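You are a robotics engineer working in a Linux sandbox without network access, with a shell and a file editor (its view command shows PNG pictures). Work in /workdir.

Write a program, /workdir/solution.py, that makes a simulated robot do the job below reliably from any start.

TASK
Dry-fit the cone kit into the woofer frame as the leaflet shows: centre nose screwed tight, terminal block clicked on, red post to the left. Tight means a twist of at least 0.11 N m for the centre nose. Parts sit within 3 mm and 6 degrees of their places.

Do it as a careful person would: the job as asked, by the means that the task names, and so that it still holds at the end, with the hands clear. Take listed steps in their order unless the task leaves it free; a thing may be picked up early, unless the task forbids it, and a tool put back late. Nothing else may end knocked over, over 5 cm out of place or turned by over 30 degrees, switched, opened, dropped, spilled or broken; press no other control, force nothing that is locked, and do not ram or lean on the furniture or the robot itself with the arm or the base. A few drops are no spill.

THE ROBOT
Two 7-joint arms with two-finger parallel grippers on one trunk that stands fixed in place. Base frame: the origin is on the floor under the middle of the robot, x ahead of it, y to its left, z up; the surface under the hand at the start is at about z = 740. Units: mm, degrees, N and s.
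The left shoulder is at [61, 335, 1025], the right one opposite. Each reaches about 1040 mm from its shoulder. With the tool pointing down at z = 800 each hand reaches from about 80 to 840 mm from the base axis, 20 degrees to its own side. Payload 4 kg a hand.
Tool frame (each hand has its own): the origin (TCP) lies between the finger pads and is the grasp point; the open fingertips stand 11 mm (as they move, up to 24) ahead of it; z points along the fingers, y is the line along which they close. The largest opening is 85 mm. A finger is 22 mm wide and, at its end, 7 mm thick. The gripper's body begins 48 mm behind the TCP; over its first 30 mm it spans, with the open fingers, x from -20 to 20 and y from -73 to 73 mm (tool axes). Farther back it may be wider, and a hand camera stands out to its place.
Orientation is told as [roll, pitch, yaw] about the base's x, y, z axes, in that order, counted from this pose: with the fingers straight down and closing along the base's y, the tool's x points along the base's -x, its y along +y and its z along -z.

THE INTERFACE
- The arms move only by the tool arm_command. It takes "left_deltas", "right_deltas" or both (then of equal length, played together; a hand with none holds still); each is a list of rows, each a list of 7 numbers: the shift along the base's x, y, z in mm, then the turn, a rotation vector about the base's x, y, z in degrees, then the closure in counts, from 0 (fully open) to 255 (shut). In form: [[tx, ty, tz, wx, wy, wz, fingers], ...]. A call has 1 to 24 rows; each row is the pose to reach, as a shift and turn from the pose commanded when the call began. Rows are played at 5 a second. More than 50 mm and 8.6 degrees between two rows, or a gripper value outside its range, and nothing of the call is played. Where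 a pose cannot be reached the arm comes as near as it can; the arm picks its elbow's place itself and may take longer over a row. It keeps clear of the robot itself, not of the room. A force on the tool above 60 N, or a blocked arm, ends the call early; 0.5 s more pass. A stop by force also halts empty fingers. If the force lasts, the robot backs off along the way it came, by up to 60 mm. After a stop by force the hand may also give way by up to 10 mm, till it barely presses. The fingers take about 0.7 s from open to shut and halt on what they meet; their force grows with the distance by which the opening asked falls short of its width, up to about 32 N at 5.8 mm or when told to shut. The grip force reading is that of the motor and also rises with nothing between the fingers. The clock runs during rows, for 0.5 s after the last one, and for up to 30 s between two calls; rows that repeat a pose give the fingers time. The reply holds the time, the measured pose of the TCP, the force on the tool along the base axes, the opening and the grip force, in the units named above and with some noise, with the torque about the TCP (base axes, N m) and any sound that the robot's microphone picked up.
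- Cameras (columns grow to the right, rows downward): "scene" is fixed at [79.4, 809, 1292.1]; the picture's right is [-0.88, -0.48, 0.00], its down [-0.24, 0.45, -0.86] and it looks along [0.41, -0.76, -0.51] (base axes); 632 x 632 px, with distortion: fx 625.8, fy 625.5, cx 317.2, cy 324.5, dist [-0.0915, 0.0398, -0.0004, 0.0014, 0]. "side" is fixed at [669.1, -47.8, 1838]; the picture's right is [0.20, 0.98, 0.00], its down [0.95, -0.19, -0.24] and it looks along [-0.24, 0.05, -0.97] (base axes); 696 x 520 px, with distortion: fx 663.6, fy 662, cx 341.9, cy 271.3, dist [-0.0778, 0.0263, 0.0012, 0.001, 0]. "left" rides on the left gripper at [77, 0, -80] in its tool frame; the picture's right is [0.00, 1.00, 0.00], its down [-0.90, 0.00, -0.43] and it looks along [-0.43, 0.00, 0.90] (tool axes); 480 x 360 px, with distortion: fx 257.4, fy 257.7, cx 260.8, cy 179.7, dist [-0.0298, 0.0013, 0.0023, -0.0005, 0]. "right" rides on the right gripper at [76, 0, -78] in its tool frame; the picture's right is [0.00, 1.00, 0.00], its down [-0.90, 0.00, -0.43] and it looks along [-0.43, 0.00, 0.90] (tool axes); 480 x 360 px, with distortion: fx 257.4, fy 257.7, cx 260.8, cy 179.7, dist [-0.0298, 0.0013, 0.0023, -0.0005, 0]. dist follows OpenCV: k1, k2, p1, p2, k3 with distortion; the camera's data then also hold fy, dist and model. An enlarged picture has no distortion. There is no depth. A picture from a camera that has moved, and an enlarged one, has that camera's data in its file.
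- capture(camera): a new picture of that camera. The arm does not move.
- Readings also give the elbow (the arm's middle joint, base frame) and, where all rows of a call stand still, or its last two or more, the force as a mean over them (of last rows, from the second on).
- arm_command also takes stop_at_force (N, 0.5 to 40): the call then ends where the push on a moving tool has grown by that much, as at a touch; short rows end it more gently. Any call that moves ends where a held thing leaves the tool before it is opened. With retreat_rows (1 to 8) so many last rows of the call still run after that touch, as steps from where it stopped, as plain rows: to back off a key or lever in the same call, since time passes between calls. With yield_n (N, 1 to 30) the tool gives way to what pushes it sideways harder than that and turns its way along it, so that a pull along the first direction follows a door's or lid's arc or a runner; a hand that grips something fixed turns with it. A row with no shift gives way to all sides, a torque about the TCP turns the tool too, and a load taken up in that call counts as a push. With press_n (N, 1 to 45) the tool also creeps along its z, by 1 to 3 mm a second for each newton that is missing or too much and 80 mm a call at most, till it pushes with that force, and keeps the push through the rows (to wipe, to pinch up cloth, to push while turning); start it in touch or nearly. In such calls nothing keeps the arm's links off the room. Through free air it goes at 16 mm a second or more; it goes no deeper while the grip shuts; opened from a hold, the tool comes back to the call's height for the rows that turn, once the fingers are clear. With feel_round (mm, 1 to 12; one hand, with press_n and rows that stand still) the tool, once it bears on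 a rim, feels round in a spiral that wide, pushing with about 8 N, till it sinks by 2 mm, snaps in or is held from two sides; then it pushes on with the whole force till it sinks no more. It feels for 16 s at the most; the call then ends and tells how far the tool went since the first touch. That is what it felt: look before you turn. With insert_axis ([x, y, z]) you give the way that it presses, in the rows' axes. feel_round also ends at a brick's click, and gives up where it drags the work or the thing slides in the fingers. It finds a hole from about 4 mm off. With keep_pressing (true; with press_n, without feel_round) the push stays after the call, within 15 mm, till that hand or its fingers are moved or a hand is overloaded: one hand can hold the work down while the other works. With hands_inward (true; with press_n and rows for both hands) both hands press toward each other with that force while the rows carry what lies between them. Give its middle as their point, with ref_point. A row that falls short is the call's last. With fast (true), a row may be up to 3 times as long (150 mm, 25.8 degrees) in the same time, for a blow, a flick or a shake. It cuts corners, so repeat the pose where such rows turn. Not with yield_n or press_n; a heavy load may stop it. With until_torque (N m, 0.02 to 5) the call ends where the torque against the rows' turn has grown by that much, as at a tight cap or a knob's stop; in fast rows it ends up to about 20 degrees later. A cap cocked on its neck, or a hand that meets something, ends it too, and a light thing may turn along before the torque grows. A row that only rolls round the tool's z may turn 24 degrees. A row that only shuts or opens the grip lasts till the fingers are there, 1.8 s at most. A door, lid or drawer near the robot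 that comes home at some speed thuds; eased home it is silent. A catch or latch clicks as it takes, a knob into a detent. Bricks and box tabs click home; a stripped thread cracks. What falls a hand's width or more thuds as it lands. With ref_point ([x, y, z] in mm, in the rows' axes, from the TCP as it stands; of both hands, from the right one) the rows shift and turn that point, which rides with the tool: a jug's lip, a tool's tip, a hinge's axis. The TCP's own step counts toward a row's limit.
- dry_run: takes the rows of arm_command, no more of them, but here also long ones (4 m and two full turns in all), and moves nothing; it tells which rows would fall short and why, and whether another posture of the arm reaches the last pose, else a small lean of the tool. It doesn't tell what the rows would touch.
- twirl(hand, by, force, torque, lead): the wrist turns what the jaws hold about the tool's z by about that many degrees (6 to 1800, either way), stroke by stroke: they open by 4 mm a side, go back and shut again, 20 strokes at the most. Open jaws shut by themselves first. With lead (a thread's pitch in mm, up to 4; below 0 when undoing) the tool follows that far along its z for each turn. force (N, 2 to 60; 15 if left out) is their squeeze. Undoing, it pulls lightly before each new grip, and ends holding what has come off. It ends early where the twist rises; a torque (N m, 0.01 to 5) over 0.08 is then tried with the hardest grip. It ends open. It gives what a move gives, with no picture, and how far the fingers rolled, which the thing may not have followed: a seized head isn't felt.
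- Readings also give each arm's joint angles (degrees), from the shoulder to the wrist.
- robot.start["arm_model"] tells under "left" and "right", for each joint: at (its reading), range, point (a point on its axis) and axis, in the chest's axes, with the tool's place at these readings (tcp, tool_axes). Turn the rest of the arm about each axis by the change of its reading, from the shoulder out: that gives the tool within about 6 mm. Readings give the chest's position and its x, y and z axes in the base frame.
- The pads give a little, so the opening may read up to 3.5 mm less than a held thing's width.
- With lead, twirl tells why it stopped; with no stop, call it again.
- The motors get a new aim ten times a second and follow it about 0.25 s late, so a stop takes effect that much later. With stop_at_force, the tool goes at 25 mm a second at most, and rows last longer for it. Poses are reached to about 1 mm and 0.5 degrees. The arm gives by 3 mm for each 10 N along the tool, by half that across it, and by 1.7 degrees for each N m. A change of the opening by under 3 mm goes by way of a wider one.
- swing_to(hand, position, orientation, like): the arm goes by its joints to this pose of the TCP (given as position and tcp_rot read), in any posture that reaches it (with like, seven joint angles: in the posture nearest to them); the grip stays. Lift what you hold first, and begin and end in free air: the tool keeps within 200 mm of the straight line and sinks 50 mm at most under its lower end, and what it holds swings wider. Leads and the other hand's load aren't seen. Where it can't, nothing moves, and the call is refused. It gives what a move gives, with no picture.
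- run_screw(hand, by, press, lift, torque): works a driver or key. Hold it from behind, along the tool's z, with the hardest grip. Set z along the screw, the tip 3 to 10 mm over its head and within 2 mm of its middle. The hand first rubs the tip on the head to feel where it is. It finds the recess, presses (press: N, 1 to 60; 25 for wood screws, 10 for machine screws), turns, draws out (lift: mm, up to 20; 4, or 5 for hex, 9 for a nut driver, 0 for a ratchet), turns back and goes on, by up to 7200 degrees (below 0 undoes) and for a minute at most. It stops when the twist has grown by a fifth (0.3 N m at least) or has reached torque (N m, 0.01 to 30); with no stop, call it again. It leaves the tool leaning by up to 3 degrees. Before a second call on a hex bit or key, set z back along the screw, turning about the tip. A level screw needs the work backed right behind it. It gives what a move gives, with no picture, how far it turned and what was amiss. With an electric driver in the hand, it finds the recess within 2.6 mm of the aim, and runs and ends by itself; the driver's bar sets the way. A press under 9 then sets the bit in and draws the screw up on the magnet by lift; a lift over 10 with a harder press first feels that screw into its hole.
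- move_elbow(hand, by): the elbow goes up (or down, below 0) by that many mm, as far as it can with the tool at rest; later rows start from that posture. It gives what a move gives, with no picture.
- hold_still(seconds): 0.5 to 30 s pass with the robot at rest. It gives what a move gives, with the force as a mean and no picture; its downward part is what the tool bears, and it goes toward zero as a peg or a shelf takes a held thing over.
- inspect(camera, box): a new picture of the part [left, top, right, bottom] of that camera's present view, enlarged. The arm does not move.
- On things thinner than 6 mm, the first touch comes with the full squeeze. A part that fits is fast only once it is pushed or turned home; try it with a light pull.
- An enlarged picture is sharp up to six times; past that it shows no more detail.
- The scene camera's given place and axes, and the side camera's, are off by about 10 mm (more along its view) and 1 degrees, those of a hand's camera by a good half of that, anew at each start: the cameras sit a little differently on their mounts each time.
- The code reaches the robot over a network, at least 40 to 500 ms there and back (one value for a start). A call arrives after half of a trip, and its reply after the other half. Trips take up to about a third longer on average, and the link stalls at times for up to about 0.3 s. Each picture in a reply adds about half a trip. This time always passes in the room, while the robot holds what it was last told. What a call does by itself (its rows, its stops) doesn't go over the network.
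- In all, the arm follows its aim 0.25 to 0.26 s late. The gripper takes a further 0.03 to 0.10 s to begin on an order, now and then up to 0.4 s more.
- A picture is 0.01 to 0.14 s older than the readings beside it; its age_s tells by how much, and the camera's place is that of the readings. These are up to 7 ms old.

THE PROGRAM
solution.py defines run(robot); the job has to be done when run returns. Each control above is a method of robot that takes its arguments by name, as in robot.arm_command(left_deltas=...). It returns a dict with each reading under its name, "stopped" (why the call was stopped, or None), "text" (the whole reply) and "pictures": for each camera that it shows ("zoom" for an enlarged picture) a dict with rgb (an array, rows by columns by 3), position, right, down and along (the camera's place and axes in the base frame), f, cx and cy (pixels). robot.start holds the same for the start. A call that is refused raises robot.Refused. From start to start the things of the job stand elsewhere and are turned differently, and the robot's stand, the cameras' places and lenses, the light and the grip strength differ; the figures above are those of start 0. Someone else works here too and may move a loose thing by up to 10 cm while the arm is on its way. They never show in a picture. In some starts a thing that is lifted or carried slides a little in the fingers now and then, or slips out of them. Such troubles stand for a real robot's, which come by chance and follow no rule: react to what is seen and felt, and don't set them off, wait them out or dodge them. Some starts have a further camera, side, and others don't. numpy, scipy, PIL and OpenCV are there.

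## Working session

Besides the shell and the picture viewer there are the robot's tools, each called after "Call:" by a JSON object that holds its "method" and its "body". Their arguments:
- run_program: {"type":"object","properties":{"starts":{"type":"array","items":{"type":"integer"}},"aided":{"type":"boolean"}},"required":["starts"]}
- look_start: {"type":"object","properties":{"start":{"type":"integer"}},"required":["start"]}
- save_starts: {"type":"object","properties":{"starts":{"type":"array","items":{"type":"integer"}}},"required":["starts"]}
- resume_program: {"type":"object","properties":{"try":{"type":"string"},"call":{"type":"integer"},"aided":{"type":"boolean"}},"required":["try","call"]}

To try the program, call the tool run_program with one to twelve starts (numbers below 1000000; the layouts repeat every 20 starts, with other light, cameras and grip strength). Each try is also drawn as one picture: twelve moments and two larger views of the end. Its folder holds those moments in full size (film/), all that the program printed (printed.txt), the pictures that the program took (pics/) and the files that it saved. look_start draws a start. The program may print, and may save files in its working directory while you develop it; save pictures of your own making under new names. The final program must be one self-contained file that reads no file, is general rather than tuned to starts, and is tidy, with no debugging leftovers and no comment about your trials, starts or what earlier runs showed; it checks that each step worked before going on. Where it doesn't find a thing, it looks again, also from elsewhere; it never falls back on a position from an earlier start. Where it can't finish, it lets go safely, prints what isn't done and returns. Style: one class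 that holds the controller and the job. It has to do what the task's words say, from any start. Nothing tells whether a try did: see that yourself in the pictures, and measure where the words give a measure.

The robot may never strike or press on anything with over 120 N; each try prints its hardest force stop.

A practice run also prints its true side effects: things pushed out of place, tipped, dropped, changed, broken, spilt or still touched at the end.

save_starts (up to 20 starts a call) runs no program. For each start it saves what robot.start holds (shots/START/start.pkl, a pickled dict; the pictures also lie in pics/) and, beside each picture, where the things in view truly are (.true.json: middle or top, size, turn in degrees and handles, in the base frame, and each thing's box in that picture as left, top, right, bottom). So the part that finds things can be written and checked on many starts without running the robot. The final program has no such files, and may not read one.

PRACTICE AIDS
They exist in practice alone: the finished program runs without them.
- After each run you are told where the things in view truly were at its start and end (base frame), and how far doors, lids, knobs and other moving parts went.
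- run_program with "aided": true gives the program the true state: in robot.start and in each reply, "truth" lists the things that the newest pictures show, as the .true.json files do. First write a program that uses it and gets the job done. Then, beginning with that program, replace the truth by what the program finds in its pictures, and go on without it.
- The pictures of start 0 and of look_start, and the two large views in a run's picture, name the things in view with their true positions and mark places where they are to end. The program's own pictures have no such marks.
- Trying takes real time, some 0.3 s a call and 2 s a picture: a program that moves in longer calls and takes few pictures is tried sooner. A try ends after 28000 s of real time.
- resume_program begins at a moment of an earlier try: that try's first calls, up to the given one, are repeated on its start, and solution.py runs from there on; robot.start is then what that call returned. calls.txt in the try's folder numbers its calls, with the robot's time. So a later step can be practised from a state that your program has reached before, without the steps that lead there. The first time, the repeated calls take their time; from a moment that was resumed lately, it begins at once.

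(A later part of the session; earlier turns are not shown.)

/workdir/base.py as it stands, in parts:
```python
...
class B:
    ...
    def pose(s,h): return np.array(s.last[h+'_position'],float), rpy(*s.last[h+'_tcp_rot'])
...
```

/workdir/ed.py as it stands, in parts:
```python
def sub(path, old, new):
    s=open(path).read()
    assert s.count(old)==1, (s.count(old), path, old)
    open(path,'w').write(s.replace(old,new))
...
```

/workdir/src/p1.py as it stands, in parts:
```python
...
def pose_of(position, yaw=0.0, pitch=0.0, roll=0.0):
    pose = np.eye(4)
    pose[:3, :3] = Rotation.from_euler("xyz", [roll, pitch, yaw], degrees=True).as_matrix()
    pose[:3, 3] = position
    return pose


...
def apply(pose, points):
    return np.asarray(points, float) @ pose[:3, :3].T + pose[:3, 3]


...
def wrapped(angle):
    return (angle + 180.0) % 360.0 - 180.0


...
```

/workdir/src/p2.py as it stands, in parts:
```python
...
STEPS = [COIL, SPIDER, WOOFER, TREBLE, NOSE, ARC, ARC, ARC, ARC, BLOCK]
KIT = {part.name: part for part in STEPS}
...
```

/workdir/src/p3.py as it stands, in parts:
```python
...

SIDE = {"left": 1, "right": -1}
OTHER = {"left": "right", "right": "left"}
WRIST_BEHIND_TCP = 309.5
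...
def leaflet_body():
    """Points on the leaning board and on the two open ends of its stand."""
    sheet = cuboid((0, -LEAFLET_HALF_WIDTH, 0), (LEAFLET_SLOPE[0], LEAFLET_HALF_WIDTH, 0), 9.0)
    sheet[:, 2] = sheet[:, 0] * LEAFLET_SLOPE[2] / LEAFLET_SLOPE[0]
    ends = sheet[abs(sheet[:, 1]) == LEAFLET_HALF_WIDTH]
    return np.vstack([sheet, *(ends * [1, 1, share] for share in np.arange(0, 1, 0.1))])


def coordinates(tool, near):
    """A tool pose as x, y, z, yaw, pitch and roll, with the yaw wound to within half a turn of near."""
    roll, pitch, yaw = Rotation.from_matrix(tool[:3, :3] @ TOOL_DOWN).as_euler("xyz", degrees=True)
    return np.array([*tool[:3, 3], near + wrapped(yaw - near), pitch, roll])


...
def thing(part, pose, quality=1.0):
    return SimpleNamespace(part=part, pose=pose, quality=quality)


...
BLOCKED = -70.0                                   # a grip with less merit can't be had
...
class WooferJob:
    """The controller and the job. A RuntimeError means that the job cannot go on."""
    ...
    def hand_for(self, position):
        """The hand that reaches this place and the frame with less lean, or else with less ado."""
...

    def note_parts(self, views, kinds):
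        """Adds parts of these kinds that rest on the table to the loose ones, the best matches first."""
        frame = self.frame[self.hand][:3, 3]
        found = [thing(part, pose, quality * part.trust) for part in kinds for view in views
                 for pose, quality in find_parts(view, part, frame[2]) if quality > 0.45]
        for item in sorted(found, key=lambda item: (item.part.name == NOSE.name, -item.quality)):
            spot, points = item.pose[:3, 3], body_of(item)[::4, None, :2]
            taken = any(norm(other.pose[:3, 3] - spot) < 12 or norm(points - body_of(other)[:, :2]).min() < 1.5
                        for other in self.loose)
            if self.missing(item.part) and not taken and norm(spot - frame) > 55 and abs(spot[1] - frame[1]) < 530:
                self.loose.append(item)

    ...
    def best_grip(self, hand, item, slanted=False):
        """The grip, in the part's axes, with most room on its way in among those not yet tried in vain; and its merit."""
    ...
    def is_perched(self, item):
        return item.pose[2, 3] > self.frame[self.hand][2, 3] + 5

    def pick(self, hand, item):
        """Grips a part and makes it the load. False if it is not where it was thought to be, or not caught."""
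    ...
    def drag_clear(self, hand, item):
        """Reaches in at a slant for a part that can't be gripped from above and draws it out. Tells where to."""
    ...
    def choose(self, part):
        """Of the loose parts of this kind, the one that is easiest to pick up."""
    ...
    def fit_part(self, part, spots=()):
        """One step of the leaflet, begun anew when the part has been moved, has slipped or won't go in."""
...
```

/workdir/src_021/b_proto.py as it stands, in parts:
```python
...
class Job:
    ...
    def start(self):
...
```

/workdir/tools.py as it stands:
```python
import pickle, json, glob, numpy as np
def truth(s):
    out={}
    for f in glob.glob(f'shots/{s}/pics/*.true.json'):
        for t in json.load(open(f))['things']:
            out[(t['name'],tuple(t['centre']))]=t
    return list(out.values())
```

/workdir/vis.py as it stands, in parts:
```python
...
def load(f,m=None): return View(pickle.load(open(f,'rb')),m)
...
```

```bash
cd /workdir && sed -n 481,960p src/p3.py
```

```text
            if attempt:
                middle = self.frame[hand][:3, 3]
                view = self.look_at(hand, middle + RIM_Z * UP, 220, 320, 15, yaw=yaw + 90 * (attempt - 1))
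                pose, quality = find_frame(view, middle, 130, self.frame_model(), yaws=range(-42, 43, 6))
                print('   wide frame', pose[:3, 3].round(1), yaw_of(pose).round(1), quality, self.picno('wide'))  #D
                if quality > 0.4:
                    self.update_frame(hand, pose)
            view = self.look_at(hand, self.frame[hand][:3, 3] + RIM_Z * UP, 112, 230, 15, yaw=yaw)
            fits = [fit_model(view, self.frame_model(), self.frame[hand] @ pose_of([0, 0, 0], twist),
                              [4, 4, 0, 0, 0, 3], hidden=self.shade(hand)) for twist in (0, -4, 4, -9, 9)]
            pose, quality = max(fits, key=lambda fit: fit[1] - 0.02 * abs(yaw_of(fit[0]) - yaw_of(self.frame[hand])))
            self.dbg = f'frame q{quality:.2f} {(pose[:2, 3] - self.frame[hand][:2, 3]).round(1)} {yaw_of(pose):.1f}'  #D
            if quality > 0.45:
                self.update_frame(hand, pose)
                return view
            print('   ', self.dbg, self.picno('noframe'))  #D
        raise RuntimeError("the frame was lost from sight")

    def measure_frame(self, hand):
        """Sees where the frame stands under the load. False if it is not about where it was."""
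        view = self.photo(hand, apply(self.frame[hand], [RIM_Z * UP]), 110)
        pose, quality = best_fit(view, self.frame_model(), round_about(self.frame[hand], 2), [1.5, 1.5, 0, 0, 0, 0.3],
                                 (2, 1, 0.6), self.shade(hand, behind_load=True))
        print(f'   frame q{quality:.2f}', (pose[:2, 3] - self.frame[hand][:2, 3]).round(1), round(yaw_of(pose) - yaw_of(self.frame[hand]), 1), 'yaw', round(self.aim[hand][3]), self.picno('frame'))  #D
        if quality > 0.38:
            self.update_frame(hand, pose)
        return quality > 0.38

    def sits_in(self, view, item):
        """Whether a view of the frame shows the part in its place."""
        part, start = item.part, self.frame[self.hand] @ item.pose
        pose, quality = best_fit(view, part.fitted_model, round_about(start, 2),
                                 [2, 2, 0, 0, 0, 0 if part.closing is None else 2], (2, 1, 0.6), self.shade(self.hand))
        o = np.linalg.inv(start) @ pose; print(f'   check {part.name[:6]} q{quality:.2f}', o[:2, 3].round(1), round(yaw_of(o), 1), has_colour(view, part, pose), self.dbg, self.picno('check'))  #D
        return quality > 0.4 and norm((pose - start)[:2, 3]) < part.leeway and has_colour(view, part, pose)

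    def astray(self, items):
        """Those of the fitted parts that are not seen in their places, from one side or the other."""
        for side in (0, 1):
            if items:
                view = self.see_frame(self.hand, side)
                items = [item for item in items if not self.sits_in(view, item)]
        return items

    def note_perched(self, part):
        """Adds a part to the loose ones if it has come to rest on the frame, in or over its place."""
        view, frame = self.see_frame(self.hand), self.frame[self.hand]
        starts = [nudged(frame @ shifted(place, rise * UP), np.array([0, 0, 0, *tilt[:2], 0]))
                  for place in self.places_for(part) for rise in np.arange(0, part.entry - place[2, 3] + 6, 6)
                  for tilt in (np.zeros(3), *(12 * heading(np.arange(0, 360, 90.0))))]
        pose, quality = best_fit(view, part.model, starts, [4, 4, 4, 8, 8, 0 if part.closing is None else 6],
                                 (5, 3, 1.5, 0.8, 0.6), self.shade(self.hand))
        print(f'   perched q{quality:.2f}', (np.linalg.inv(self.frame[self.hand]) @ pose)[:3, 3].round(1), tilt_of(pose).round(1), self.picno('perched'))  #D
        if quality > 0.55 and has_colour(view, part, pose):
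            self.loose.append(thing(part, pose, quality))

    def search(self, part, spots):
        """Looks for a part, standing or fallen: round the spots where it has been, on the frame and all over."""
        kinds = [part, *(each for each in FALLEN if each.name == part.name)]
        for side in (-120, 120, 0):
            for spot in spots:
                if self.missing(part):
                    point = np.array([*spot[:2], self.frame[self.hand][2, 3]])
                    hand = self.hand_for(point)
                    self.take_turn(hand)
                    yaw = self.easy_yaw(hand, point) + SIDE[hand] * side
                    self.note_parts([self.look_at(hand, point, 170, 340, 13, yaw=yaw)], kinds)
                    print('   search', part.name, spot.round(), [(i.pose[:2, 3].round(), round(yaw_of(i.pose)), [k is i.part for k in kinds].index(True), round(float(i.quality), 2)) for i in self.loose if i.part.name == part.name], self.picno('search'))  #D
            if self.missing(part) and side != -120:
                views = self.survey()
                self.loose = []
                self.note_parts(views["left"] + views["right"], [*KIT.values(), *kinds[1:]])
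                print('   search all', part.name, [(i.pose[:2, 3].round(), [k is i.part for k in kinds].index(True), round(float(i.quality), 2)) for i in self.loose if i.part.name == part.name], self.picno('search'))  #D
            if self.missing(part) and spots:
                self.note_perched(part)

    # ------------------------------------------------------------ picking up and putting down

    def holding(self, hand):
        width = self.state[hand + "_width"]
        return (abs(width - self.load.part.width) < 3.6 and width > self.opening[hand] + 1.2
                and "left the tool" not in (self.state["stopped"] or ""))

    def squeeze(self, hand, by):
        """Sets how hard the load is held. True if it is."""
        self.set_fingers(hand, self.load.part.width - by)
        print('   squeeze', by, self.state[hand + '_width'], self.state[hand + '_grip_force'], end='')  #D
        return self.holding(hand)

    def best_grip(self, hand, item, slanted=False):
        """The grip, in the part's axes, with most room on its way in among those not yet tried in vain; and its merit."""
        boxes = hand_boxes(item.part.width + (PINCH_SPARE if slanted else item.part.spare))
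        obstacles = self.obstacles(hand, but=None if slanted else item)
        obstacles = np.vstack([obstacles[norm((obstacles - item.pose[:3, 3])[:, :2]) < 330], np.zeros(3)])
        rated = []
        for grip, cost in grips_for(item.part, slanted):
            tool = item.pose @ grip
            tries = sum(norm((tool - bad)[:3, 3]) < 8 and tool[:3, 0] @ bad[:3, 0] > 0.8 for _, bad in self.bad_grips)
            sight = norm((apply(tool, 0.7 * CAMERA_IN_TOOL) - self.frame[hand][:3, 3])[:2])
            cost += 12 * tries + 7 * (sight < RIM_RADIUS + 0.7 * item.part.radius)
            way = [shifted(tool, back * (-tool[:3, 2] if slanted else UP)) for back in (0, 35, 70)]
            rated.append((grip, min(self.merit(hand, stop, boxes, obstacles) for stop in way) - cost))
        return max(rated, key=lambda pair: pair[1])

    def is_perched(self, item):
        return item.pose[2, 3] > self.frame[self.hand][2, 3] + 5

    def pick(self, hand, item):
        """Grips a part and makes it the load. False if it is not where it was thought to be, or not caught."""
        part, (grip, _) = item.part, self.best_grip(hand, item)
        self.opening[hand], over = part.width + part.spare, part.height - part.tips
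        room = clearance(item.pose @ grip, hand_boxes(self.opening[hand]), self.obstacles(hand, item))  #D
        self.bad_grips.append((hand, item.pose @ grip))
        if not self.travel(hand, shifted(item.pose @ grip, (over + 12) * UP)):
            print('   no way', self.reading(hand).round(1), self.state['stopped'])  #D
            return False
        view, perched = self.photo(hand, body_of(item), 20), self.is_perched(item)
        spread = [8, 8, 2 * perched, 3 * perched, 3 * perched, 0 if part.closing is None else 8]
        pose, quality = best_fit(view, part.model, round_about(item.pose, 4), spread, hidden=self.shade(hand))
        print(part.name, hand, 't', self.state['t'], 'at', self.aim[hand].round(), 'grip', coordinates(grip, 0).round(), 'room', round(room), f'look q{quality:.2f}', (pose[:2, 3] - item.pose[:2, 3]).round(1), self.picno('look'))  #D
        if quality < 0.45:
            return False
        self.move(hand, shifted(pose @ grip, (over + 4) * UP), step=10, rest=0)
        self.move(hand, pose @ grip, step=5, stop_at_force=4)
        if norm(self.reading(hand)[:3] - (pose @ grip)[:3, 3]) > 3:
            print('   blocked', self.reading(hand).round(1), (pose @ grip)[:3, 3].round(1), self.state['stopped'])  #D
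            return False
        if not self.grip(hand, part, pose):
            print('   not held', self.state[hand + '_width'], self.state[hand + '_grip_force'])  #D
            return False
        self.bad_grips.pop()
        return True

    def drag_clear(self, hand, item):
        """Reaches in at a slant for a part that can't be gripped from above and draws it out. Tells where to."""
        grip, merit = self.best_grip(hand, item, slanted=True)
        tool, self.opening[hand] = item.pose @ grip, item.part.width + PINCH_SPARE
        outward = -tool[:3, 2] * [1, 1, 0] / norm(tool[:2, 2])
        self.bad_grips.append((hand, tool))
        print('   drag', item.part.name, hand, self.state['t'], item.pose[:2, 3].round(), coordinates(tool, 0).round(), round(merit))  #D
        if merit > BLOCKED and self.travel(hand, shifted(tool, -110 * tool[:3, 2]), rest=0):
            self.move(hand, tool, step=5, stop_at_force=3)
            print('   in', (self.reading(hand)[:3] - tool[:3, 3]).round(1), self.state[hand + '_joint angles'], self.state[hand + '_elbow'], bool(self.state['stopped']))  #D
            if norm(self.reading(hand)[:3] - tool[:3, 3]) < 6:
                self.set_fingers(hand, 0)
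                self.move(hand, shifted(tool, 70 * outward + 2 * UP), step=5, stop_at_force=6)
                print('   out', self.state[hand + '_width'], (self.reading(hand)[:3] - tool[:3, 3]).round(1), self.state[hand + '_elbow'], bool(self.state['stopped']))  #D
                self.set_fingers(hand, item.part.width + PINCH_SPARE)
            self.move(hand, self.tool(hand) @ pose_of([0, 0, -110]), step=15, rest=0)
        self.restore_posture(hand)
        return tool[:3, 3] + 40 * outward

    def grip(self, hand, part, pose):
        """Makes the part at that pose the load; the fingers centre it and square it up. True if they hold it."""
        held, tips = np.linalg.inv(self.tool(hand)) @ pose, tip_reach(part.width) * UP
        held = pose_of(tips, roll=np.degrees(np.arcsin(held[1, 2])) * np.sign(held[2, 2])) @ shifted(held, -tips)
        aside = held[1, 3] + (np.sign(held[1, 0]) - held[1, 0]) * ARC_MIDDLE * (part is ARC)
        self.load = thing(part, shifted(held, [0, -aside, 0]))
        return self.squeeze(hand, GENTLE)

    def measure_load(self, hand):
        """Sees where the part lies between the fingers. False if it is not seen at its depth and lean."""
        part, tool = self.load.part, self.tool(hand)
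        view, turn = self.photo(hand, apply(tool, body_of(self.load)), 8), 0 if part.closing is None else 3
        starts = [tool @ pose_of([shift, 0, 0], yaw) for shift in (0, -2, 2, -4, 4, -6, 6) for yaw in {0, -turn, turn}]
        model, hidden = placed(part.model, self.load.pose), self.shade(hand)
        fits = [fit_model(view, model, start, [2, 2, 0, 0, 0, turn], (2, 1, 0.6), hidden) for start in starts]
        pose, quality = max(fits, key=lambda fit: fit[1] - 0.025 * norm((fit[0] - tool)[:3, 3]))
        print('   hand', self.state[hand + '_width'], f'q{quality:.2f}', (np.linalg.inv(tool) @ pose)[:2, 3].round(1), yaw_of(np.linalg.inv(tool) @ pose).round(1), self.true_load(hand, pose @ self.load.pose), self.picno('hand'))  #D
        if quality > 0.45:
            self.load.pose = np.linalg.inv(tool) @ pose @ self.load.pose
        return quality > 0.45

    def true_load(self, hand, pose):  #D
        b = apply(pose, self.load.part.body); c = apply(pose, (self.load.part.body.min(0) + self.load.part.body.max(0)) / 2)  #D
        ts = [t for t in self.last_truth if t['name'] == self.load.part.name and norm(t['centre'] - c) < 40]  #D
        return [f"true {(self.tool(hand)[:3, :3].T @ (t['centre'] - c)).round(0)} tilt {t['tilt']}" for t in ts[:1]]  #D

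    def let_go(self, hand):
        """Opens the fingers by as much as there is room for and draws them up."""
        if self.load:
            part, self.load = self.load.part, None
            self.set_fingers(hand, part.width + min(part.spare, 8))
        self.rise(hand, max(0, self.carrying_height(hand, self.tool(hand)) - self.aim[hand][2]), step=25, rest=0)

    def free_spot(self, hand, grips):
        """A pose on the table where the load has room, and so has the hand in each of these grips.

        The arm leans its hand best when it is well stretched and the wrist swings sideways, toward the other arm.
        """
        part, obstacles, leans = self.load.part, self.obstacles(hand), len(grips) > 1
        corners, table_z = self.table[:, 0], self.frame[hand][2, 3]
        spots = [spot for spot in cuboid((*corners.min(0), table_z), (*corners.max(0), table_z), 25)
                 if cv2.pointPolygonTest(self.table, spot[:2].tolist(), True) > min(part.radius, 45)]

        def appeal(spot):
            both_reach = all(self.lean_for(each, tool_pose(spot + 30 * UP)) < 0.1 for each in SIDE)
            room = min(norm((obstacles - spot)[:, :2]).min() - part.radius, 90)
            stretch = norm((spot - self.shoulder[hand])[:2])
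            awkward = max(stretch - 580, 0) + leans * (max(460 - stretch, 0) + max(SIDE[hand] * spot[1] - 230, 0))
            return room + 30 * both_reach - 0.05 * norm((spot - self.aim[hand][:3])[:2]) - 0.3 * awkward

        def merit(pose):
            inward = SIDE[hand] * np.cross(pose[:3, 3] - self.shoulder[hand], UP)
            swing = sum(wrist_of(pose @ grip) - pose[:3, 3] for grip in grips) @ inward / norm(inward)
            return (min(self.merit(hand, pose @ grip, hand_boxes(part.width + part.spare), obstacles)
                        - 10 * self.lean_for(hand, pose @ grip) for grip in grips)
                    + 0.3 * appeal(pose[:3, 3]) + 0.4 * swing * leans)

        poses = [pose_of(spot, yaw) for spot in sorted(spots, key=appeal)[-30:] for yaw in range(0, 360, 30)]
        return max(poses, key=merit)

    def touch_down(self, hand, tool):
        """Lowers the load onto the table, with the tool at about that pose, and opens. True if it got there."""
        self.move(hand, shifted(tool, -6 * UP), step=2.5, stop_at_force=2.5)
        print('   down', self.state['t'], (self.reading(hand) - coordinates(tool, self.aim[hand][3])).round(1), self.state[hand + '_joint angles'], self.state[hand + '_width'], (self.state['stopped'] or '')[:60])  #D
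< truncated 51 characters >g(hand)[2] < tool[2, 3] + 5
        part, self.load = self.load.part, None
        self.set_fingers(hand, part.width + part.spare)
        return landed

    def set_down(self, hand):
        """Puts the load on a free spot of the table and tells where it was let go.

        A part that had fallen over is tipped back up there: the fingers grip it anew, leaning, and swing over.
        """
        part, grips = self.load.part, [np.linalg.inv(self.load.pose)]
        self.opening[hand] = part.width - GENTLE
        if part.righted is not None:
            facing_top = grips[0][0, 0] > 0
            regrip = grip_pose(part, 180, 55 - tilt_of(part.righted)) if facing_top else grip_pose(part, 0, 55)
            grips += [regrip, part.righted @ regrip]
        spot = self.free_spot(hand, grips)
        tools = [spot @ grip for grip in grips]
        print('   set down', spot[:3, 3].round(), yaw_of(spot).round(), [coordinates(g, 0).round() for g in grips], self.state['t'])  #D
        landed = self.travel(hand, shifted(tools[0], 15 * UP), rest=0) and self.touch_down(hand, tools[0])
        if landed and part.righted is not None:
            self.move(hand, shifted(tools[1], 5 * UP), step=5, rest=0)
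            self.move(hand, tools[1], step=2.5, stop_at_force=4)
            if self.grip(hand, part, spot) and self.rise(hand, 35, step=15, rest=0):
                self.move(hand, shifted(tools[2], 22 * UP))
                self.touch_down(hand, tools[2])
        left_at = self.reading(hand)[:3]
        self.let_go(hand)
        if part.righted is not None:
            self.restore_posture(hand)
        return left_at

    # ------------------------------------------------------------ fitting

    def places_for(self, part):
        """The poses, in the frame's axes, that are still free for this part."""
        if part is ARC:
            slots = [pose_of(ARC_MIDDLE * heading(angle) + ARC.seat * UP, angle) for angle in (0.0, 90.0, 180.0, 270.0)]
            return [slot for slot in slots if not any(np.allclose(slot, item.pose) for item in self.fitted)]
        if part is BLOCK:
            return [pose_of([-PIN_RADIUS, 0, BLOCK.seat])]
        return [pose_of([0, 0, NOSE_TIGHT_Z if part is NOSE else part.seat])]

    def tool_for(self, hand, place, height):
        """The tool pose that holds the load over its place, with its foot that high above the table."""
        return shifted(self.frame[hand] @ place, (height - place[2, 3]) * UP) @ np.linalg.inv(self.load.pose)

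    def load_at(self, hand, place):
        """Where the load's foot is, in the axes of its place."""
        return (np.linalg.inv(self.frame[hand] @ place) @ self.tool(hand) @ self.load.pose)[:3, 3]

    def foot_height(self, hand):
        return (self.tool(hand) @ self.load.pose)[2, 3] - self.frame[hand][2, 3]

    def best_place(self, hand):
        """The place that the hand brings its load to most easily; None if it can't, holding it as it does."""
        part, obstacles = self.load.part, np.vstack([self.fixtures, np.zeros(3)])
        turns = range(0, 360, 15) if part.closing is None else [0]
        places = [place @ pose_of([0, 0, 0], turn) for place in self.places_for(part) for turn in turns]
        tools = [self.tool_for(hand, place, part.entry) for place in places]
        merits = [self.merit(hand, tool, self.outline_of_hand(hand), obstacles) - 20 * self.lean_for(hand, tool)
                  for tool in tools]
        best = int(np.argmax(merits))
        return places[best] if merits[best] > -10 and self.load.pose[2, 2] < -np.cos(np.radians(7)) else None

    def find_way_in(self, hand, place):
        """Starts the load into its place. Where it meets an edge it is lifted and tried at the likeliest other spot.

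        The block is pressed at each try, until it clicks. True if the load has gone in.
        """
        part, self.sounds = self.load.part, ""
        spots = np.stack(np.meshgrid(*[np.arange(-3.5, 3.6, 0.25)] * 2, [0.0]), -1)[:, :, 0]
        belief = np.exp(-0.5 * (norm(spots) / 1.3) ** 2)
        for _ in range(12):
            chance = gaussian_filter(belief, 2.6 * part.play, mode="constant")
            goal = place @ pose_of(spots[np.unravel_index(chance.argmax(), chance.shape)])
            self.settle(hand, self.tool_for(hand, goal, part.entry + 2.5))
            self.move(hand, self.tool_for(hand, goal, max(part.inside - 2, part.seat - 3)), step=1.2, stop_at_force=2)
            print('   probe', (np.linalg.inv(place) @ goal)[:2, 3].round(1), self.load_offset(hand, place), self.state[hand + '_width'], self.sounds)  #D
            if part is BLOCK and self.holding(hand):
                self.play(hand, [self.aim[hand]] * 6, press_n=10)
                print('   press', round(self.foot_height(hand), 1), self.sounds)  #D
            if not self.holding(hand):
                return False
            if self.foot_height(hand) < part.inside or part is BLOCK and "snap" in self.sounds:
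                return part is not BLOCK or "snap" in self.sounds
            belief[norm((spots - self.load_at(hand, place))[..., :2]) < part.play] *= 0.15
        return False

    def slide_home(self, hand, place):
        """Lowers a round part along the centre post. True if it rests at the height of its seat."""
        part = self.load.part
        start = min(part.seat + 7, part.inside - 1)
        for attempt in range(4):
            if self.foot_height(hand) > start + 3:
                self.move(hand, self.tool_for(hand, place, start), step=5, rest=0, stop_at_force=4)
            if self.holding(hand):
                self.settle(hand, self.tool_for(hand, place, start))
                self.move(hand, self.tool_for(hand, place, part.seat - 4), step=1.5, stop_at_force=2.5 + 1.5 * attempt)
            print('   lower', self.load_offset(hand, place), self.state[hand + '_width'], self.sounds)  #D
            if not self.holding(hand) or self.foot_height(hand) < part.seat + 1.8:
                break
        return self.holding(hand) and self.foot_height(hand) < part.seat + 2.8

    def ease_into_place(self, hand, place):
        """Feels for the lip of the rim with an arc, then sets it to the middle of its place. True if it is held."""
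        self.move(hand, shifted(self.tool(hand), 0.8 * UP), rest=0)
        self.move(hand, shifted(self.tool(hand), 3 * (self.frame[hand] @ place)[:3, 0]), step=0.3, stop_at_force=1.5)
        print('   lip', self.load_offset(hand, place), self.state[hand + '_contact_force'], bool(self.state['stopped']), end='')  #D
        lip = self.load_at(hand, place)[0]
        self.settle(hand, self.tool_for(hand, place @ pose_of([lip - 0.7, 0, 0]), ARC.seat + 1.2))
        print('   eased', self.load_offset(hand, place), self.state[hand + '_contact_force'])  #D
        return self.holding(hand)

    def load_offset(self, hand, place):  #D
        o = np.linalg.inv(self.frame[hand] @ place) @ self.tool(hand) @ self.load.pose  #D
        return [*o[:2, 3].round(1).tolist(), round(float(yaw_of(o)), 1), round(float(self.foot_height(hand)), 1)]  #D

    def twirl(self, hand, by):
        """Turns the nose on its thread. Gives how far the fingers rolled."""
        self.accept(self.robot.twirl(hand=hand, by=by, force=20, torque=0.14, lead=np.sign(by) * THREAD_PITCH))
        self.aim[hand], self.opening[hand] = self.reading(hand), self.state[hand + "_width"]
        print('   twirl', self.state['t'], self.state['fingers rolled'], self.aim[hand].round(1), round(self.foot_height(hand), 1), self.state['stopped'])  #D
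        return abs(self.state["fingers rolled"])

    def screw_tight(self, hand):
        """Turns the nose down its thread and tightens it. False if it jammed at the start and was undone."""
        def on_axis(yaw):
            foot = max(NOSE.seat - THREAD_PITCH * rolled / 360, NOSE_TIGHT_Z)
            return np.array([*apply(self.frame[hand], (foot + NOSE.tips + tip_reach(NOSE.width)) * UP), yaw, 0, 0])

        rolled = 0.0
        if abs(self.load.pose[0, 3]) > 1.5:
            self.set_fingers(hand, NOSE.width + 8)
            self.move(hand, on_axis(self.aim[hand][3]), step=5)
        for _ in range(8):
            rolled += self.twirl(hand, 720)
            if self.state["stopped"] and rolled > 0.8 * THREAD_TURNS * 360:
                break
            self.move(hand, on_axis(self.aim[hand][3]))
        easy = self.easy_yaw(hand, self.aim[hand][:3])
        self.move(hand, on_axis(easy + np.clip(self.aim[hand][3] - easy, -110, 140)))
        if rolled < 0.8 * THREAD_TURNS * 360:
            self.twirl(hand, -min(rolled + 180, 1800))
            self.squeeze(hand, FIRM)
            return False
        self.set_fingers(hand, 0)
        self.play(hand, [self.aim[hand]] * 4, press_n=8)
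        for _ in range(3):
            before = self.aim[hand][3]  #D
            self.play(hand, [self.aim[hand] - [0, 0, 0, 0.5 * min(row, 18), 0, 0] for row in range(1, 25)],
                      until_torque=NOSE_TORQUE)
            print('   tighten', round(self.aim[hand][3] - before, 1), self.state[hand + '_moment'], self.state[hand + '_width'], round(self.foot_height(hand), 1), (self.state['stopped'] or '')[:70], self.sounds)  #D
            if "torque grew" in (self.state["stopped"] or "") or self.state[hand + "_moment"][2] > NOSE_TORQUE_ENOUGH:
                self.play(hand, [self.aim[hand] - [0, 0, 0, 1.2, 0, 0]] * 2)        # let go under a forward twist
                print('   last twist', self.state[hand + '_moment'])  #D
                return True
        self.let_go(hand)
        raise RuntimeError("the centre nose does not get tight")

    def insert(self, hand, place):
        """Carries the load over its place and fits it. False if it is lost, has slid or won't go in."""
        part = self.load.part
        return (self.travel(hand, self.tool_for(hand, place, part.entry + 14)) and self.squeeze(hand, FIRM)
                and self.measure_load(hand) and self.measure_frame(hand)
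                and self.move(hand, self.tool_for(hand, place, part.entry + 2.5), step=4, rest=0, stop_at_force=3)
                and self.find_way_in(hand, place)
                and (part.closing is not None or self.slide_home(hand, place))
                and (part is not ARC or self.ease_into_place(hand, place))
                and (part is not NOSE or self.screw_tight(hand)))

    def withdraw(self, hand):
        """Draws the load up and clear of the frame. False if it is stuck there or no longer held."""
        by = POST_Z + 14 - self.foot_height(hand) if self.holding(hand) else 0
        return (by < 3 or self.rise(hand, by, step=4, rest=0, stop_at_force=7)) and self.holding(hand)

    def choose(self, part):
        """Of the loose parts of this kind, the one that is easiest to pick up."""
        def ease(item):
            hand = self.hand_for(item.pose[:3, 3])
            return min(self.best_grip(hand, item)[1], 15) + 3 * (hand == self.hand) + 100 * self.is_perched(item)

        items = [item for item in self.loose if item.part.name == part.name]
        if not items:
            raise RuntimeError(f"the {part.name} was not found")
        return max(items, key=ease)

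    def fit_part(self, part, spots=()):
        """One step of the leaflet, begun anew when the part has been moved, has slipped or won't go in."""
        for _ in range(10):
            self.search(part, spots)
            item = self.choose(part)
            hand = self.hand_for(item.pose[:3, 3])
            self.take_turn(hand)
            hemmed_in = self.best_grip(hand, item)[1] < BLOCKED and not self.is_perched(item)
            spots = [self.drag_clear(hand, item) if hemmed_in else item.pose[:3, 3]]
            picked = not hemmed_in and self.pick(hand, item)
            self.loose = [other for other in self.loose if other is not item]
            place = self.best_place(hand) if picked and item.part is part and not self.is_perched(item) else None
            done = place is not None and self.insert(hand, place)
            on_frame = place is not None or self.is_perched(item)
            if picked and not done and (not on_frame or self.withdraw(hand)):
                spots = [self.set_down(hand), *spots]
                if place is not None:
                    self.see_frame(hand)
                self.truths(part.name, 'MOVED')  #D
                continue
            stuck = picked and not done and self.holding(hand)
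            self.let_go(hand)
            spots.append(self.reading(hand)[:3])
            if place is not None and (done or part in SELF_SEATING or stuck and part is BLOCK):
                self.fitted.append(thing(part, place))
                seated = not self.astray(self.fitted[-1:])
                self.truths(part.name, (done, seated))  #D
                if seated:
                    return
                self.fitted.pop()
            else: self.truths(part.name, 'MISSED')  #D
        raise RuntimeError(f"the {part.name} could not be fitted")

    def picno(self, tag=''):  #D
        h = self.hand  #D
        self.log = getattr(self, 'log', []) + [dict(tag=tag, n=self.zooms, hand=h, tool=self.tool(h), width=self.state[h + '_width'], mount=self.mount[h], balance=self.balance[h], frame=self.frame[h], load=self.load and (self.load.part.name, self.load.pose), fitted=[(i.part.name, i.pose) for i in self.fitted])]  #D
        __import__('pickle').dump(self.log, open('log.pkl', 'wb'))  #D
        return '#%d' % self.zooms  #D

    def truths(self, name, tag):  #D
        good = tag == (True, True)  #D
        r = self.state if good or 'truth' not in self.robot.start else self.robot.capture(camera='scene')  #D
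        f = self.frame[self.hand][:2, 3]  #D
        print('   =>', tag if isinstance(tag, str) else tuple(map(bool, tag)), self.state['t'], [(t['name'][:6], *map(int, t['centre']), int(t['yaw']), t['tilt']) for t in r.get('truth', []) if t['name'] == name and (not good or norm(t['centre'][:2] - f) < 110)], np.round(self.ext))  #D

    def run(self):
        try:
            self.get_bearings()
            for part in STEPS:
                self.fit_part(part)
            for item in self.astray([item for item in self.fitted if item.part in (ARC, BLOCK)]):
                self.fitted = [other for other in self.fitted if other is not item]
                self.fit_part(item.part, [self.frame[self.hand][:3, 3]])
            print("The woofer is dry-fitted.")
        except (RuntimeError, self.robot.Refused) as trouble:
            left = [part.name for part in STEPS]
            for item in self.fitted:
                left.remove(item.part.name)
            print(f"Stopped: {trouble}. Not done: {', '.join(left)}.")
        if self.load and self.withdraw(self.hand):
            self.set_down(self.hand)
        if self.frame:
            self.let_go(self.hand)
            self.park(self.hand)


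def run(robot):
    WooferJob(robot).run()
```

```bash
cd /workdir && cat src/x_drop.py; cat ed.py; cat lg.py; ls runs | tail -20
```

```text
class DropTest(WooferJob):
    def tell(self, name, tag):
        r = self.robot.capture(camera='side' if 'side' in self.robot.start['pictures'] else 'scene')
        print('##', tag, self.state['t'], [(t['name'][:6], *map(int, t['centre']), int(t['yaw']), t['tilt']) for t in r.get('truth', []) if t['name'] == name])

    def tumble(self, part, rng):
        self.search(part, [])
        item = self.choose(part)
        hand = self.hand_for(item.pose[:3, 3])
        self.take_turn(hand)
        ok = self.pick(hand, item)
        self.loose = [o for o in self.loose if o is not item]
        if not ok:
            self.let_go(hand)
            return item.pose[:3, 3]
        grip = np.linalg.inv(self.load.pose)
        lean = pose_of([0, 0, 0], pitch=0)
        spot = self.free_spot(hand, [grip])
        tool = spot @ grip
        spot = self.free_spot(hand, [grip, tool_pose([0, 0, 70], coordinates(grip, 0)[3], 45)])
        self.travel(hand, shifted(spot @ grip, 70 * UP))
        c = self.aim[hand].copy(); c[4] = rng.uniform(40, 55); c[5] = rng.uniform(-20, 20) * (rng.random() < 0.4); c[2] -= rng.uniform(10, 45)
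        self.move(hand, c)
        self.load = None
        self.set_fingers(hand, 70)
        self.play(hand, [self.aim[hand]] * 5)
        self.let_go(hand)
        return spot[:3, 3]

    def recover(self, part, spots):
        for _ in range(5):
            self.search(part, spots)
            item = self.choose(part)
            if item.part is part:
                return
            hand = self.hand_for(item.pose[:3, 3])
            self.take_turn(hand)
            picked, spots = self.pick(hand, item), [item.pose[:3, 3]]
            self.loose = [o for o in self.loose if o is not item]
            if picked:
                spots = [self.set_down(hand), *spots]
            else:
                self.let_go(hand)
            self.tell(part.name, 'turned')

    def run(self):
        rng = np.random.default_rng(int(abs(self.robot.start['left_position'][0] * 10 + self.robot.start['right_position'][1] * 7)))
        self.get_bearings()
        for part in PLAN:
            try:
                spot = self.tumble(part, rng)
                self.tell(part.name, 'dropped')
                self.recover(part, [spot])
                self.tell(part.name, 'END')
            except RuntimeError as e:
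                print('## FAILED', e)
        try:
            for part in STEPS if FULL else 1 / 0:
                self.fit_part(part)
            item = [i for i in self.fitted if i.part is ARC][int(rng.integers(4))]
            self.fitted = [o for o in self.fitted if o is not item]
            print('## PERCHED TEST')
            self.fit_part(ARC, [self.frame[self.hand][:3, 3]])
            print('## astray', len(self.astray([item for item in self.fitted if item.part in (ARC, BLOCK)])))
        except (RuntimeError, ZeroDivisionError) as e:
            print('## FAILED', e)
        self.let_go(self.hand)
        self.park(self.hand)


PLAN, FULL = [BLOCK, COIL, NOSE, BLOCK, COIL, TREBLE], False


def run(robot):
    DropTest(robot).run()
def sub(path, old, new):
    s=open(path).read()
    assert s.count(old)==1, (s.count(old), path, old)
    open(path,'w').write(s.replace(old,new))
def between(path, a, b, new):
    s=open(path).read()
    assert s.count(a)==1, (s.count(a), a)
    i=s.index(a); j=s.index(b,i+1)
    open(path,'w').write(s[:i]+new+s[j:])
p1,p2,p3='/workdir/src/p1.py','/workdir/src/p2.py','/workdir/src/p3.py'
"""offline access to logged pictures: from lg import *"""
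import json,glob,pickle,sys
exec(open('/workdir/src/p1.py').read()); exec(open('/workdir/src/p2.py').read()); exec(open('/workdir/src/p3.py').read())
np.set_printoptions(suppress=True,linewidth=200,precision=2)
def zooms(run): return sorted(glob.glob(f'/workdir/runs/{run}/pics/*_zoom.png'),key=lambda f:int(f.split('/')[-1].split('_')[0]))
def zpic(run,n):
    f=zooms(run)[n]; d=json.load(open(f[:-4]+'.json')); d['rgb']=cv2.imread(f)[...,::-1].copy(); return d
def log(run): return pickle.load(open(f'/workdir/runs/{run}/log.pkl','rb'))
def lview(run,e,n=None): return make_view(zpic(run,e['n'] if n is None else n),e['mount'],e['balance'])
def job(e):
    j=WooferJob.__new__(WooferJob); h=e['hand']; j.hand=h
    j.tool=lambda hand:e['tool']; j.state={h+'_width':e['width']}; j.frame={'left':e['frame'],'right':e['frame']}
    j.load=e["load"] and thing(KIT[e["load"][0]],e["load"][1])
    j.fitted=[thing(KIT[a],b) for a,b in e["fitted"]]
    return j
def draw(view,model,pose,k=1.3,reach=.6,hidden=None,txt=''):
    im=cv2.resize(np.clip(view.image,0,255).astype(np.uint8)[...,::-1],None,fx=k,fy=k,interpolation=cv2.INTER_CUBIC).copy()
    m=match_edges(view,model,pose,reach,hidden) if model is not None else None
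    if m is not None:
        u=project(view,apply(pose,m.points)); g=abs(((u-m.pixels)*m.normals).sum(1))
        for p,ok in zip(u,m.found&(g<max(.8,.35*m.scale))):
            cv2.circle(im,tuple(np.round(((p+.5)*k-.5)*16).astype(int)),14,(0,255,0) if ok else (0,0,255),-1,shift=4)
    cv2.putText(im,txt,(3,14),0,.5,(255,255,0),1)
    return im
def crop(im,view,point,half,k=1.3,out=400):
    c=project(view,point)*k; r=int(half*pixels_per_mm(view,point)*k)
    return cv2.resize(cv2.getRectSubPix(im,(2*r,2*r),tuple(map(float,c))),(out,out),interpolation=cv2.INTER_CUBIC)
def sheet(T,cols,out='/workdir/pics/m1.png'):
    h=max(t.shape[0] for t in T); w=max(t.shape[1] for t in T)
    T=[cv2.copyMakeBorder(t,0,h-t.shape[0],0,w-t.shape[1],0) for t in T]
    while len(T)%cols: T.append(np.zeros_like(T[0]))
    cv2.imwrite(out,np.vstack([np.hstack(T[i:i+cols]) for i in range(0,len(T),cols)]))
021_start0
021_start12
021_start3
021_start7
022_start40
022_start41
022_start42
022_start43
022_start44
022_start45
022_start46
022_start47
024_start43
025_start41
026_start42
026_start48
026_start51
026_start55
026_start57
026_start65
```

```bash
cd /workdir && cp -r src src_026 && python - <<'E'
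from ed import *
sub(p3,'''            hemmed_in = self.best_grip(hand, item)[1] < BLOCKED and not self.is_perched(item)
            spots = [self.drag_clear(hand, item) if hemmed_in else item.pose[:3, 3]]
            picked = not hemmed_in and self.pick(hand, item)
            self.loose = [other for other in self.loose if other is not item]
''','''            self.loose = [other for other in self.loose if other is not item]
            if self.best_grip(hand, item)[1] < BLOCKED and not self.is_perched(item):
                spots = [self.drag_clear(hand, item)]
                continue
            picked, spots = self.pick(hand, item), [item.pose[:3, 3]]
''')
E
grep -n "but=\|self.obstacles(" src/p3.py; ls shots | tr '\n' ' '; cat t_find.py | head -40
```

```text
266:    def obstacles(self, hand, but=None):
290:        boxes, obstacles = self.outline_of_hand(hand), self.obstacles(hand)
360:        self.opening[hand], obstacles = 85.0, self.obstacles(hand)
459:        self.table = cv2.convexHull(np.float32(self.obstacles(self.hand)[len(self.fixtures):, :2]))
573:        obstacles = self.obstacles(hand, but=None if slanted else item)
592:        room = clearance(item.pose @ grip, hand_boxes(self.opening[hand]), self.obstacles(hand, item))  #D
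671:        part, obstacles, leans = self.load.part, self.obstacles(hand), len(grips) > 1
0 1 10 11 12 13 14 15 16 17 18 19 2 3 4 42 48 49 5 50 51 52 53 54 55 56 57 58 59 6 60 61 62 63 64 65 66 7 8 9 import time
from sv import *
exec(open('src/p1.py').read()); ZFREE=10; exec(open('src/p2.py').read())
for s in map(int,sys.argv[1:]):
    V=survey_views(s); tr=truth(s); t0=time.process_time()
    fr=sorted([find_frame(v,np.array([500,0,740.]),200,EMPTY_FRAME,(.95,.975,1,1.025,1.05)) for v in V],key=lambda f:-f[1])
    t1=time.process_time()
    F=fr[0][0].copy(); F[2,3]=740
    L=find_leaflet(V,F); t2=time.process_time()
    print(s,'frame',[(f[0][:3,3].round().tolist(),round(f[1],2)) for f in fr[:4]],[ (t['centre'],t['yaw']) for t in tr if t['name'] in('woofer frame','leaflet')],None if L is None else (apply(L,[96,0,0]).round(),round(yaw_of(L))))
    for name in KIT:
        good=[];bad=[]
        T=[t for t in tr if t['name']==name]; hit=[[] for t in T]
        for v in V:
            for p,q in find_parts(v,name,740.):
                c=apply(p,[-8.5*(name=='gasket arc'),0,0]); d=[norm(c[:2]-t['centre'][:2]) for t in T]; i=int(np.argmin(d))
                if d[i]<22 and (KIT[name].closing is None or abs(wrapped(yaw_of(p)-T[i]['yaw']-90))<10): hit[i].append(round(q,2))
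                else: bad.append((p[:2,3].round().tolist(),round(q,2)))
        print('   ',name,[sorted(map(float,h))[::-1] for h in hit],'BAD',[(b[0],float(b[1])) for b in bad if b[1]>.3])
    print('   times',round(t1-t0,1),round(t2-t1,1),round(time.process_time()-t2,1))
```

```bash
cd /workdir && python - <<'E'
from ed import *
sub(p3,'''            self.loose = [other for other in self.loose if other is not item]
            if self.best_grip(hand, item)[1] < BLOCKED and not self.is_perched(item):
                spots = [self.drag_clear(hand, item)]
                continue
            picked, spots = self.pick(hand, item), [item.pose[:3, 3]]
''','''            if self.best_grip(hand, item)[1] < BLOCKED and not self.is_perched(item):
                spots = [self.drag_clear(hand, item)]
                self.forget(item)
                continue
            picked, spots = self.pick(hand, item), [item.pose[:3, 3]]
            self.forget(item)
''')
sub(p3,'''    def note_parts(self, views, kinds):''','''    def forget(self, item):
        self.loose = [other for other in self.loose if other is not item]
        self.fitted = [other for other in self.fitted if other is not item]

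    def note_parts(self, views, kinds):''')
sub(p3,'''                self.fitted = [other for other in self.fitted if other is not item]
                self.fit_part(''','''                self.forget(item)
                self.fit_part(''')
sub(p3,'''SIDE = {"left": 1, "right": -1}
''','''def print(*a, say=print, **k):  #D
    say(*a, file=open('dbg.txt', 'a'), **k)  #D
    if str(a[0])[:2] in ('##', 'Th', 'St') or a[0] == '   =>' and a[1] != (True, True): say(*a, **k)  #D
SIDE = {"left": 1, "right": -1}
''')
E
cat sv.py; cat lay.py; ls shots/0; cat shots/0/*/000_scene.true.json 2>/dev/null | head -c 1500
```

```text
exec(open('dbg.py').read())
from tools import truth
def survey_views(s,run='014'):
    fs=sorted(glob.glob(f'runs/{run}_start{s}/pics/*zoom.png')); P=[pic(f'{run}_start{s}',int(os.path.basename(f)[:3])) for f in fs]
    V=[]
    for grp in (P[:4],P[4:8]):
        cs=[]
        for p in grp:
            v=make_view(p,np.zeros(6),np.ones(3)); c,pts,seen=plan_view(v,np.array([500,v.pose[1,3],740.]),150,6); cs.append(c[seen])
        b=TABLE_RGB/np.median(np.vstack(cs),0)
        V+=[make_view(p,np.zeros(6),b) for p in grp]
    return V
if __name__=='__main__':
    T=[]
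    for s in (0,2,3,5,7,9):
        V=survey_views(s)
        for v in (V[2],V[7]):
            l=np.log(v.image+8); W=l[...,0]-l[...,2]-0.42; G=l[...,0]-l[...,1]-0.145; L=l[...,1]-np.log(180)
            T.append(np.clip(np.stack([128-W*250,128+L*80,128+G*400],-1),0,255).astype(np.uint8))
    sheet(T,4)
import pickle,numpy as np,cv2
from tools import truth
T=[]
for s in range(20):
    st=pickle.load(open(f'shots/{s}/start.pkl','rb')); t=truth(s)
    F=[x for x in t if x['name']=='woofer frame'][0]['centre']; F=np.array(F[:2])+[13.5,0]
    sh={'l':np.array([60,332]),'r':np.array([60,-332])}
    far=sorted([(round(min(np.hypot(*(np.array(x['centre'][:2])-p)) for p in sh.values())),x['name'][:6]) for x in t if x['name'] in ('voice coil','spider ring','woofer cone','treble cone','gasket arc','centre nose','terminal block')])[::-1][:2]
    print(s,np.round(st['chest position']),F,[round(np.hypot(*(F-p))) for p in sh.values()],far,round(st['left_joint angles'][6]),round(st['right_joint angles'][6]))
    im=np.full((330,400,3),255,np.uint8); P=lambda p:(int(200-(p[1]-F[1])/3),int(200-(p[0]-F[0])/3))
    for x in t:
        c=np.array(x['centre'][:2]); a=np.radians(x['yaw']+90); u=np.array([np.cos(a),np.sin(a)]); v=np.array([-u[1],u[0]])
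        n=x['name']
        if n=='leaflet': cv2.polylines(im,[np.array([P(c+i*96*u+j*210*v) for i,j in((1,1),(1,-1),(-1,-1),(-1,1))])],True,(0,0,0))
        elif n=='gasket arc': cv2.polylines(im,[np.array([P(c-61.4*u+70*(np.cos(b)*u+np.sin(b)*v)) for b in np.linspace(-.74,.74,9)])],False,(0,100,200),3)
        elif n=='woofer frame': cv2.circle(im,P(F),26,(90,90,90),1); cv2.rectangle(im,P(F+[-105,17]),P(F+[-79,-17]),(90,90,90))
        elif n=='terminal block': cv2.line(im,P(c-12*v),P(c+12*v),(0,0,255),5)
        else: cv2.circle(im,P(c),int({'voice coil':14,'spider ring':36,'woofer cone':72,'treble cone':26,'centre nose':11}.get(n,25)/3),{'voice coil':(0,100,255),'spider ring':(0,200,220),'woofer cone':(0,0,0),'treble cone':(120,180,120),'centre nose':(255,0,0)}.get(n,(200,200,200)),-1)
    cv2.putText(im,str(s),(5,20),0,.6,(0,0,0)); cv2.line(im,P(F+[-235,600]),P(F+[-235,-600]),(150,150,150)); T.append(cv2.copyMakeBorder(im[40:300],1,1,1,1,0))
cv2.imwrite('pics/m1.png',np.vstack([np.hstack(T[i:i+4]) for i in range(0,20,4)]))
m=st['arm_model']['right']; p=np.array(m['point']); print(np.linalg.norm(p[3]-p[1]),np.linalg.norm(p[5]-p[3]),p[5]-m['tcp'])
pics
start.pkl
{"time_s": 0.0, "things": [{"name": "voice coil", "centre": [595.0, -3.0, 769.0], "size": [27.0, 25.0, 58.0], "yaw": 69.0, "tilt": 0, "foot_top_z": [740.0, 798.0], "box": [276, 284, 292, 320]}, {"name": "spider ring", "centre": [417.0, 442.0, 746.0], "size": [72.0, 68.0, 12.0], "yaw": -2.0, "tilt": 0, "foot_top_z": [740.0, 752.0], "box": [179, 500, 244, 553]}, {"name": "woofer cone", "centre": [387.0, 259.0, 755.0], "size": [144.0, 144.0, 30.0], "yaw": -1.0, "tilt": 0, "foot_top_z": [740.0, 770.0], "box": [258, 393, 369, 465]}, {"name": "treble cone", "centre": [548.0, -85.0, 750.0], "size": [52.0, 49.0, 20.0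], "yaw": 114.0, "tilt": 0, "foot_top_z": [740.0, 760.0], "box": [316, 295, 344, 308]}, {"name": "gasket arc", "centre": [414.0, -143.0, 745.0], "size": [102.0, 28.0, 10.0], "yaw": -142.0, "tilt": 0, "foot_top_z": [740.0, 750.0], "box": [384, 300, 439, 313]}, {"name": "gasket arc", "centre": [470.0, -402.0, 745.0], "size": [102.0, 28.0, 10.0], "yaw": 118.0, "tilt": 0, "foot_top_z": [740.0, 750.0], "box": [422, 238, 438, 261]}, {"name": "gasket arc", "centre": [543.0, -230.0, 745.0], "size": [102.0, 28.0, 10.0], "yaw": 81.0, "tilt": 0, "foot_top_z": [740.0, 750.0], "box": [348, 261, 379, 283]}, {"name": "gasket arc", "centre": [359.0, -275.0, 745.0], "size": [102.0, 28.0, 10.0], "yaw": 64.0, "tilt": 0, "foot_top_z": [740.0, 750.0], "box": [441, 274, 478, 292]}, {"name": "centre nose", "centre": [660.0, -270.0, 760.0], "size": [23.0, 23.0, 41.0], "yaw": 178.0, "tilt": 0, "f
```

```bash
cd /workdir && cat > e1.py <<'E'
from lg import *
from tools import truth
import builtins
say=builtins.print
def fake(s):
    st=pickle.load(open(f'shots/{s}/start.pkl','rb'))
    class R: start=st
    j=WooferJob(R); t=truth(s)
    F=[x for x in t if x['name']=='woofer frame'][0]
    fr=pose_of([F['centre'][0]+13.5,F['centre'][1],740],wrapped(2*F['yaw'])/2 if abs(wrapped(2*F['yaw'])/2)<45 else wrapped(2*(F['yaw']+90))/2)
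    j.frame={h:fr for h in SIDE}; j.hand='left'
    for x in t:
        c=np.array([*x['centre'][:2],740.])
        if x['name']=='leaflet':
            y=wrapped(2*(x['yaw']+90))/2
            j.fixtures=apply(pose_of(c,y)@pose_of([-96,0,0]),leaflet_body())
        if x['name'] in KIT:
            p=pose_of(c,x['yaw']+90)
            if x['name']=='gasket arc': p=p@pose_of([8.5,0,0])
            j.loose.append(thing(KIT[x['name']],p))
    return j
if __name__=='__main__':
  for s in range(20):
    j=fake(s); out=[]
    for part in STEPS:
        it=j.choose(part); h=j.hand_for(it.pose[:3,3]); j.hand=h
        g,m=j.best_grip(h,it); c=coordinates(g,0)
        out.append(f"{h[0]}{m:.0f}"+('*' if abs(c[4:]).max()>1 else ''))
        j.forget(it)
    say(s,' '.join(out))
E
python e1.py
```

```text
0 l19 l20 l20 l20 r19 r19 r19 r19 r19 r19
1 l20 l20 l20 l20 r20 r19 r18 r19 r19 r19
2 l20 l20 l20 l20 r18 r19 r18 l19 l14 r19
3 l20 l20 l20 r17 r20 r20 r18 r19 r19 r17
4 l20 r20 l20 l18 r20 r19 r18 r19 r20 r18
5 l20 l20 l20 r20 r20 r19 r19 r18 r11 r18
6 l20 r20 l20 r20 r19 r19 r19 r19 r8 r19
7 l20 l20 l20 r20 r20 r19 r20 r19 r15 r19
8 l20 l20 l20 l19 r20 r19 r20 r19 l11 r20
9 l20 l20 l20 l20 r19 r18 r20 r19 r9 r18
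10 l10 l20 l20 r20 r20 r19 r19 r19 r20 r18
11 l19 l20 l20 r20 r18 r19 r19 r20 l19 r19
12 l20 l20 l20 r20 r20 r19 r19 r18 l19 r19
13 l20 l20 l20 r19 r20 r19 r18 r19 r16 r18
14 l20 l20 l20 r20 r20 r17 r19 r18 r19 r19
15 l20 l20 l20 r18 r19 r19 r19 r18 r18 r19
16 l18 l20 l20 r20 r20 r18 r18 r18 r-4* r19
17 r19 l20 l20 l20 r20 r19 r19 r19 r8 r19
18 l20 l19 l20 r20 r20 r19 r19 r19 r18 r19
19 l20 l20 l20 l20 r20 r20 r19 r18 r19 r18
```

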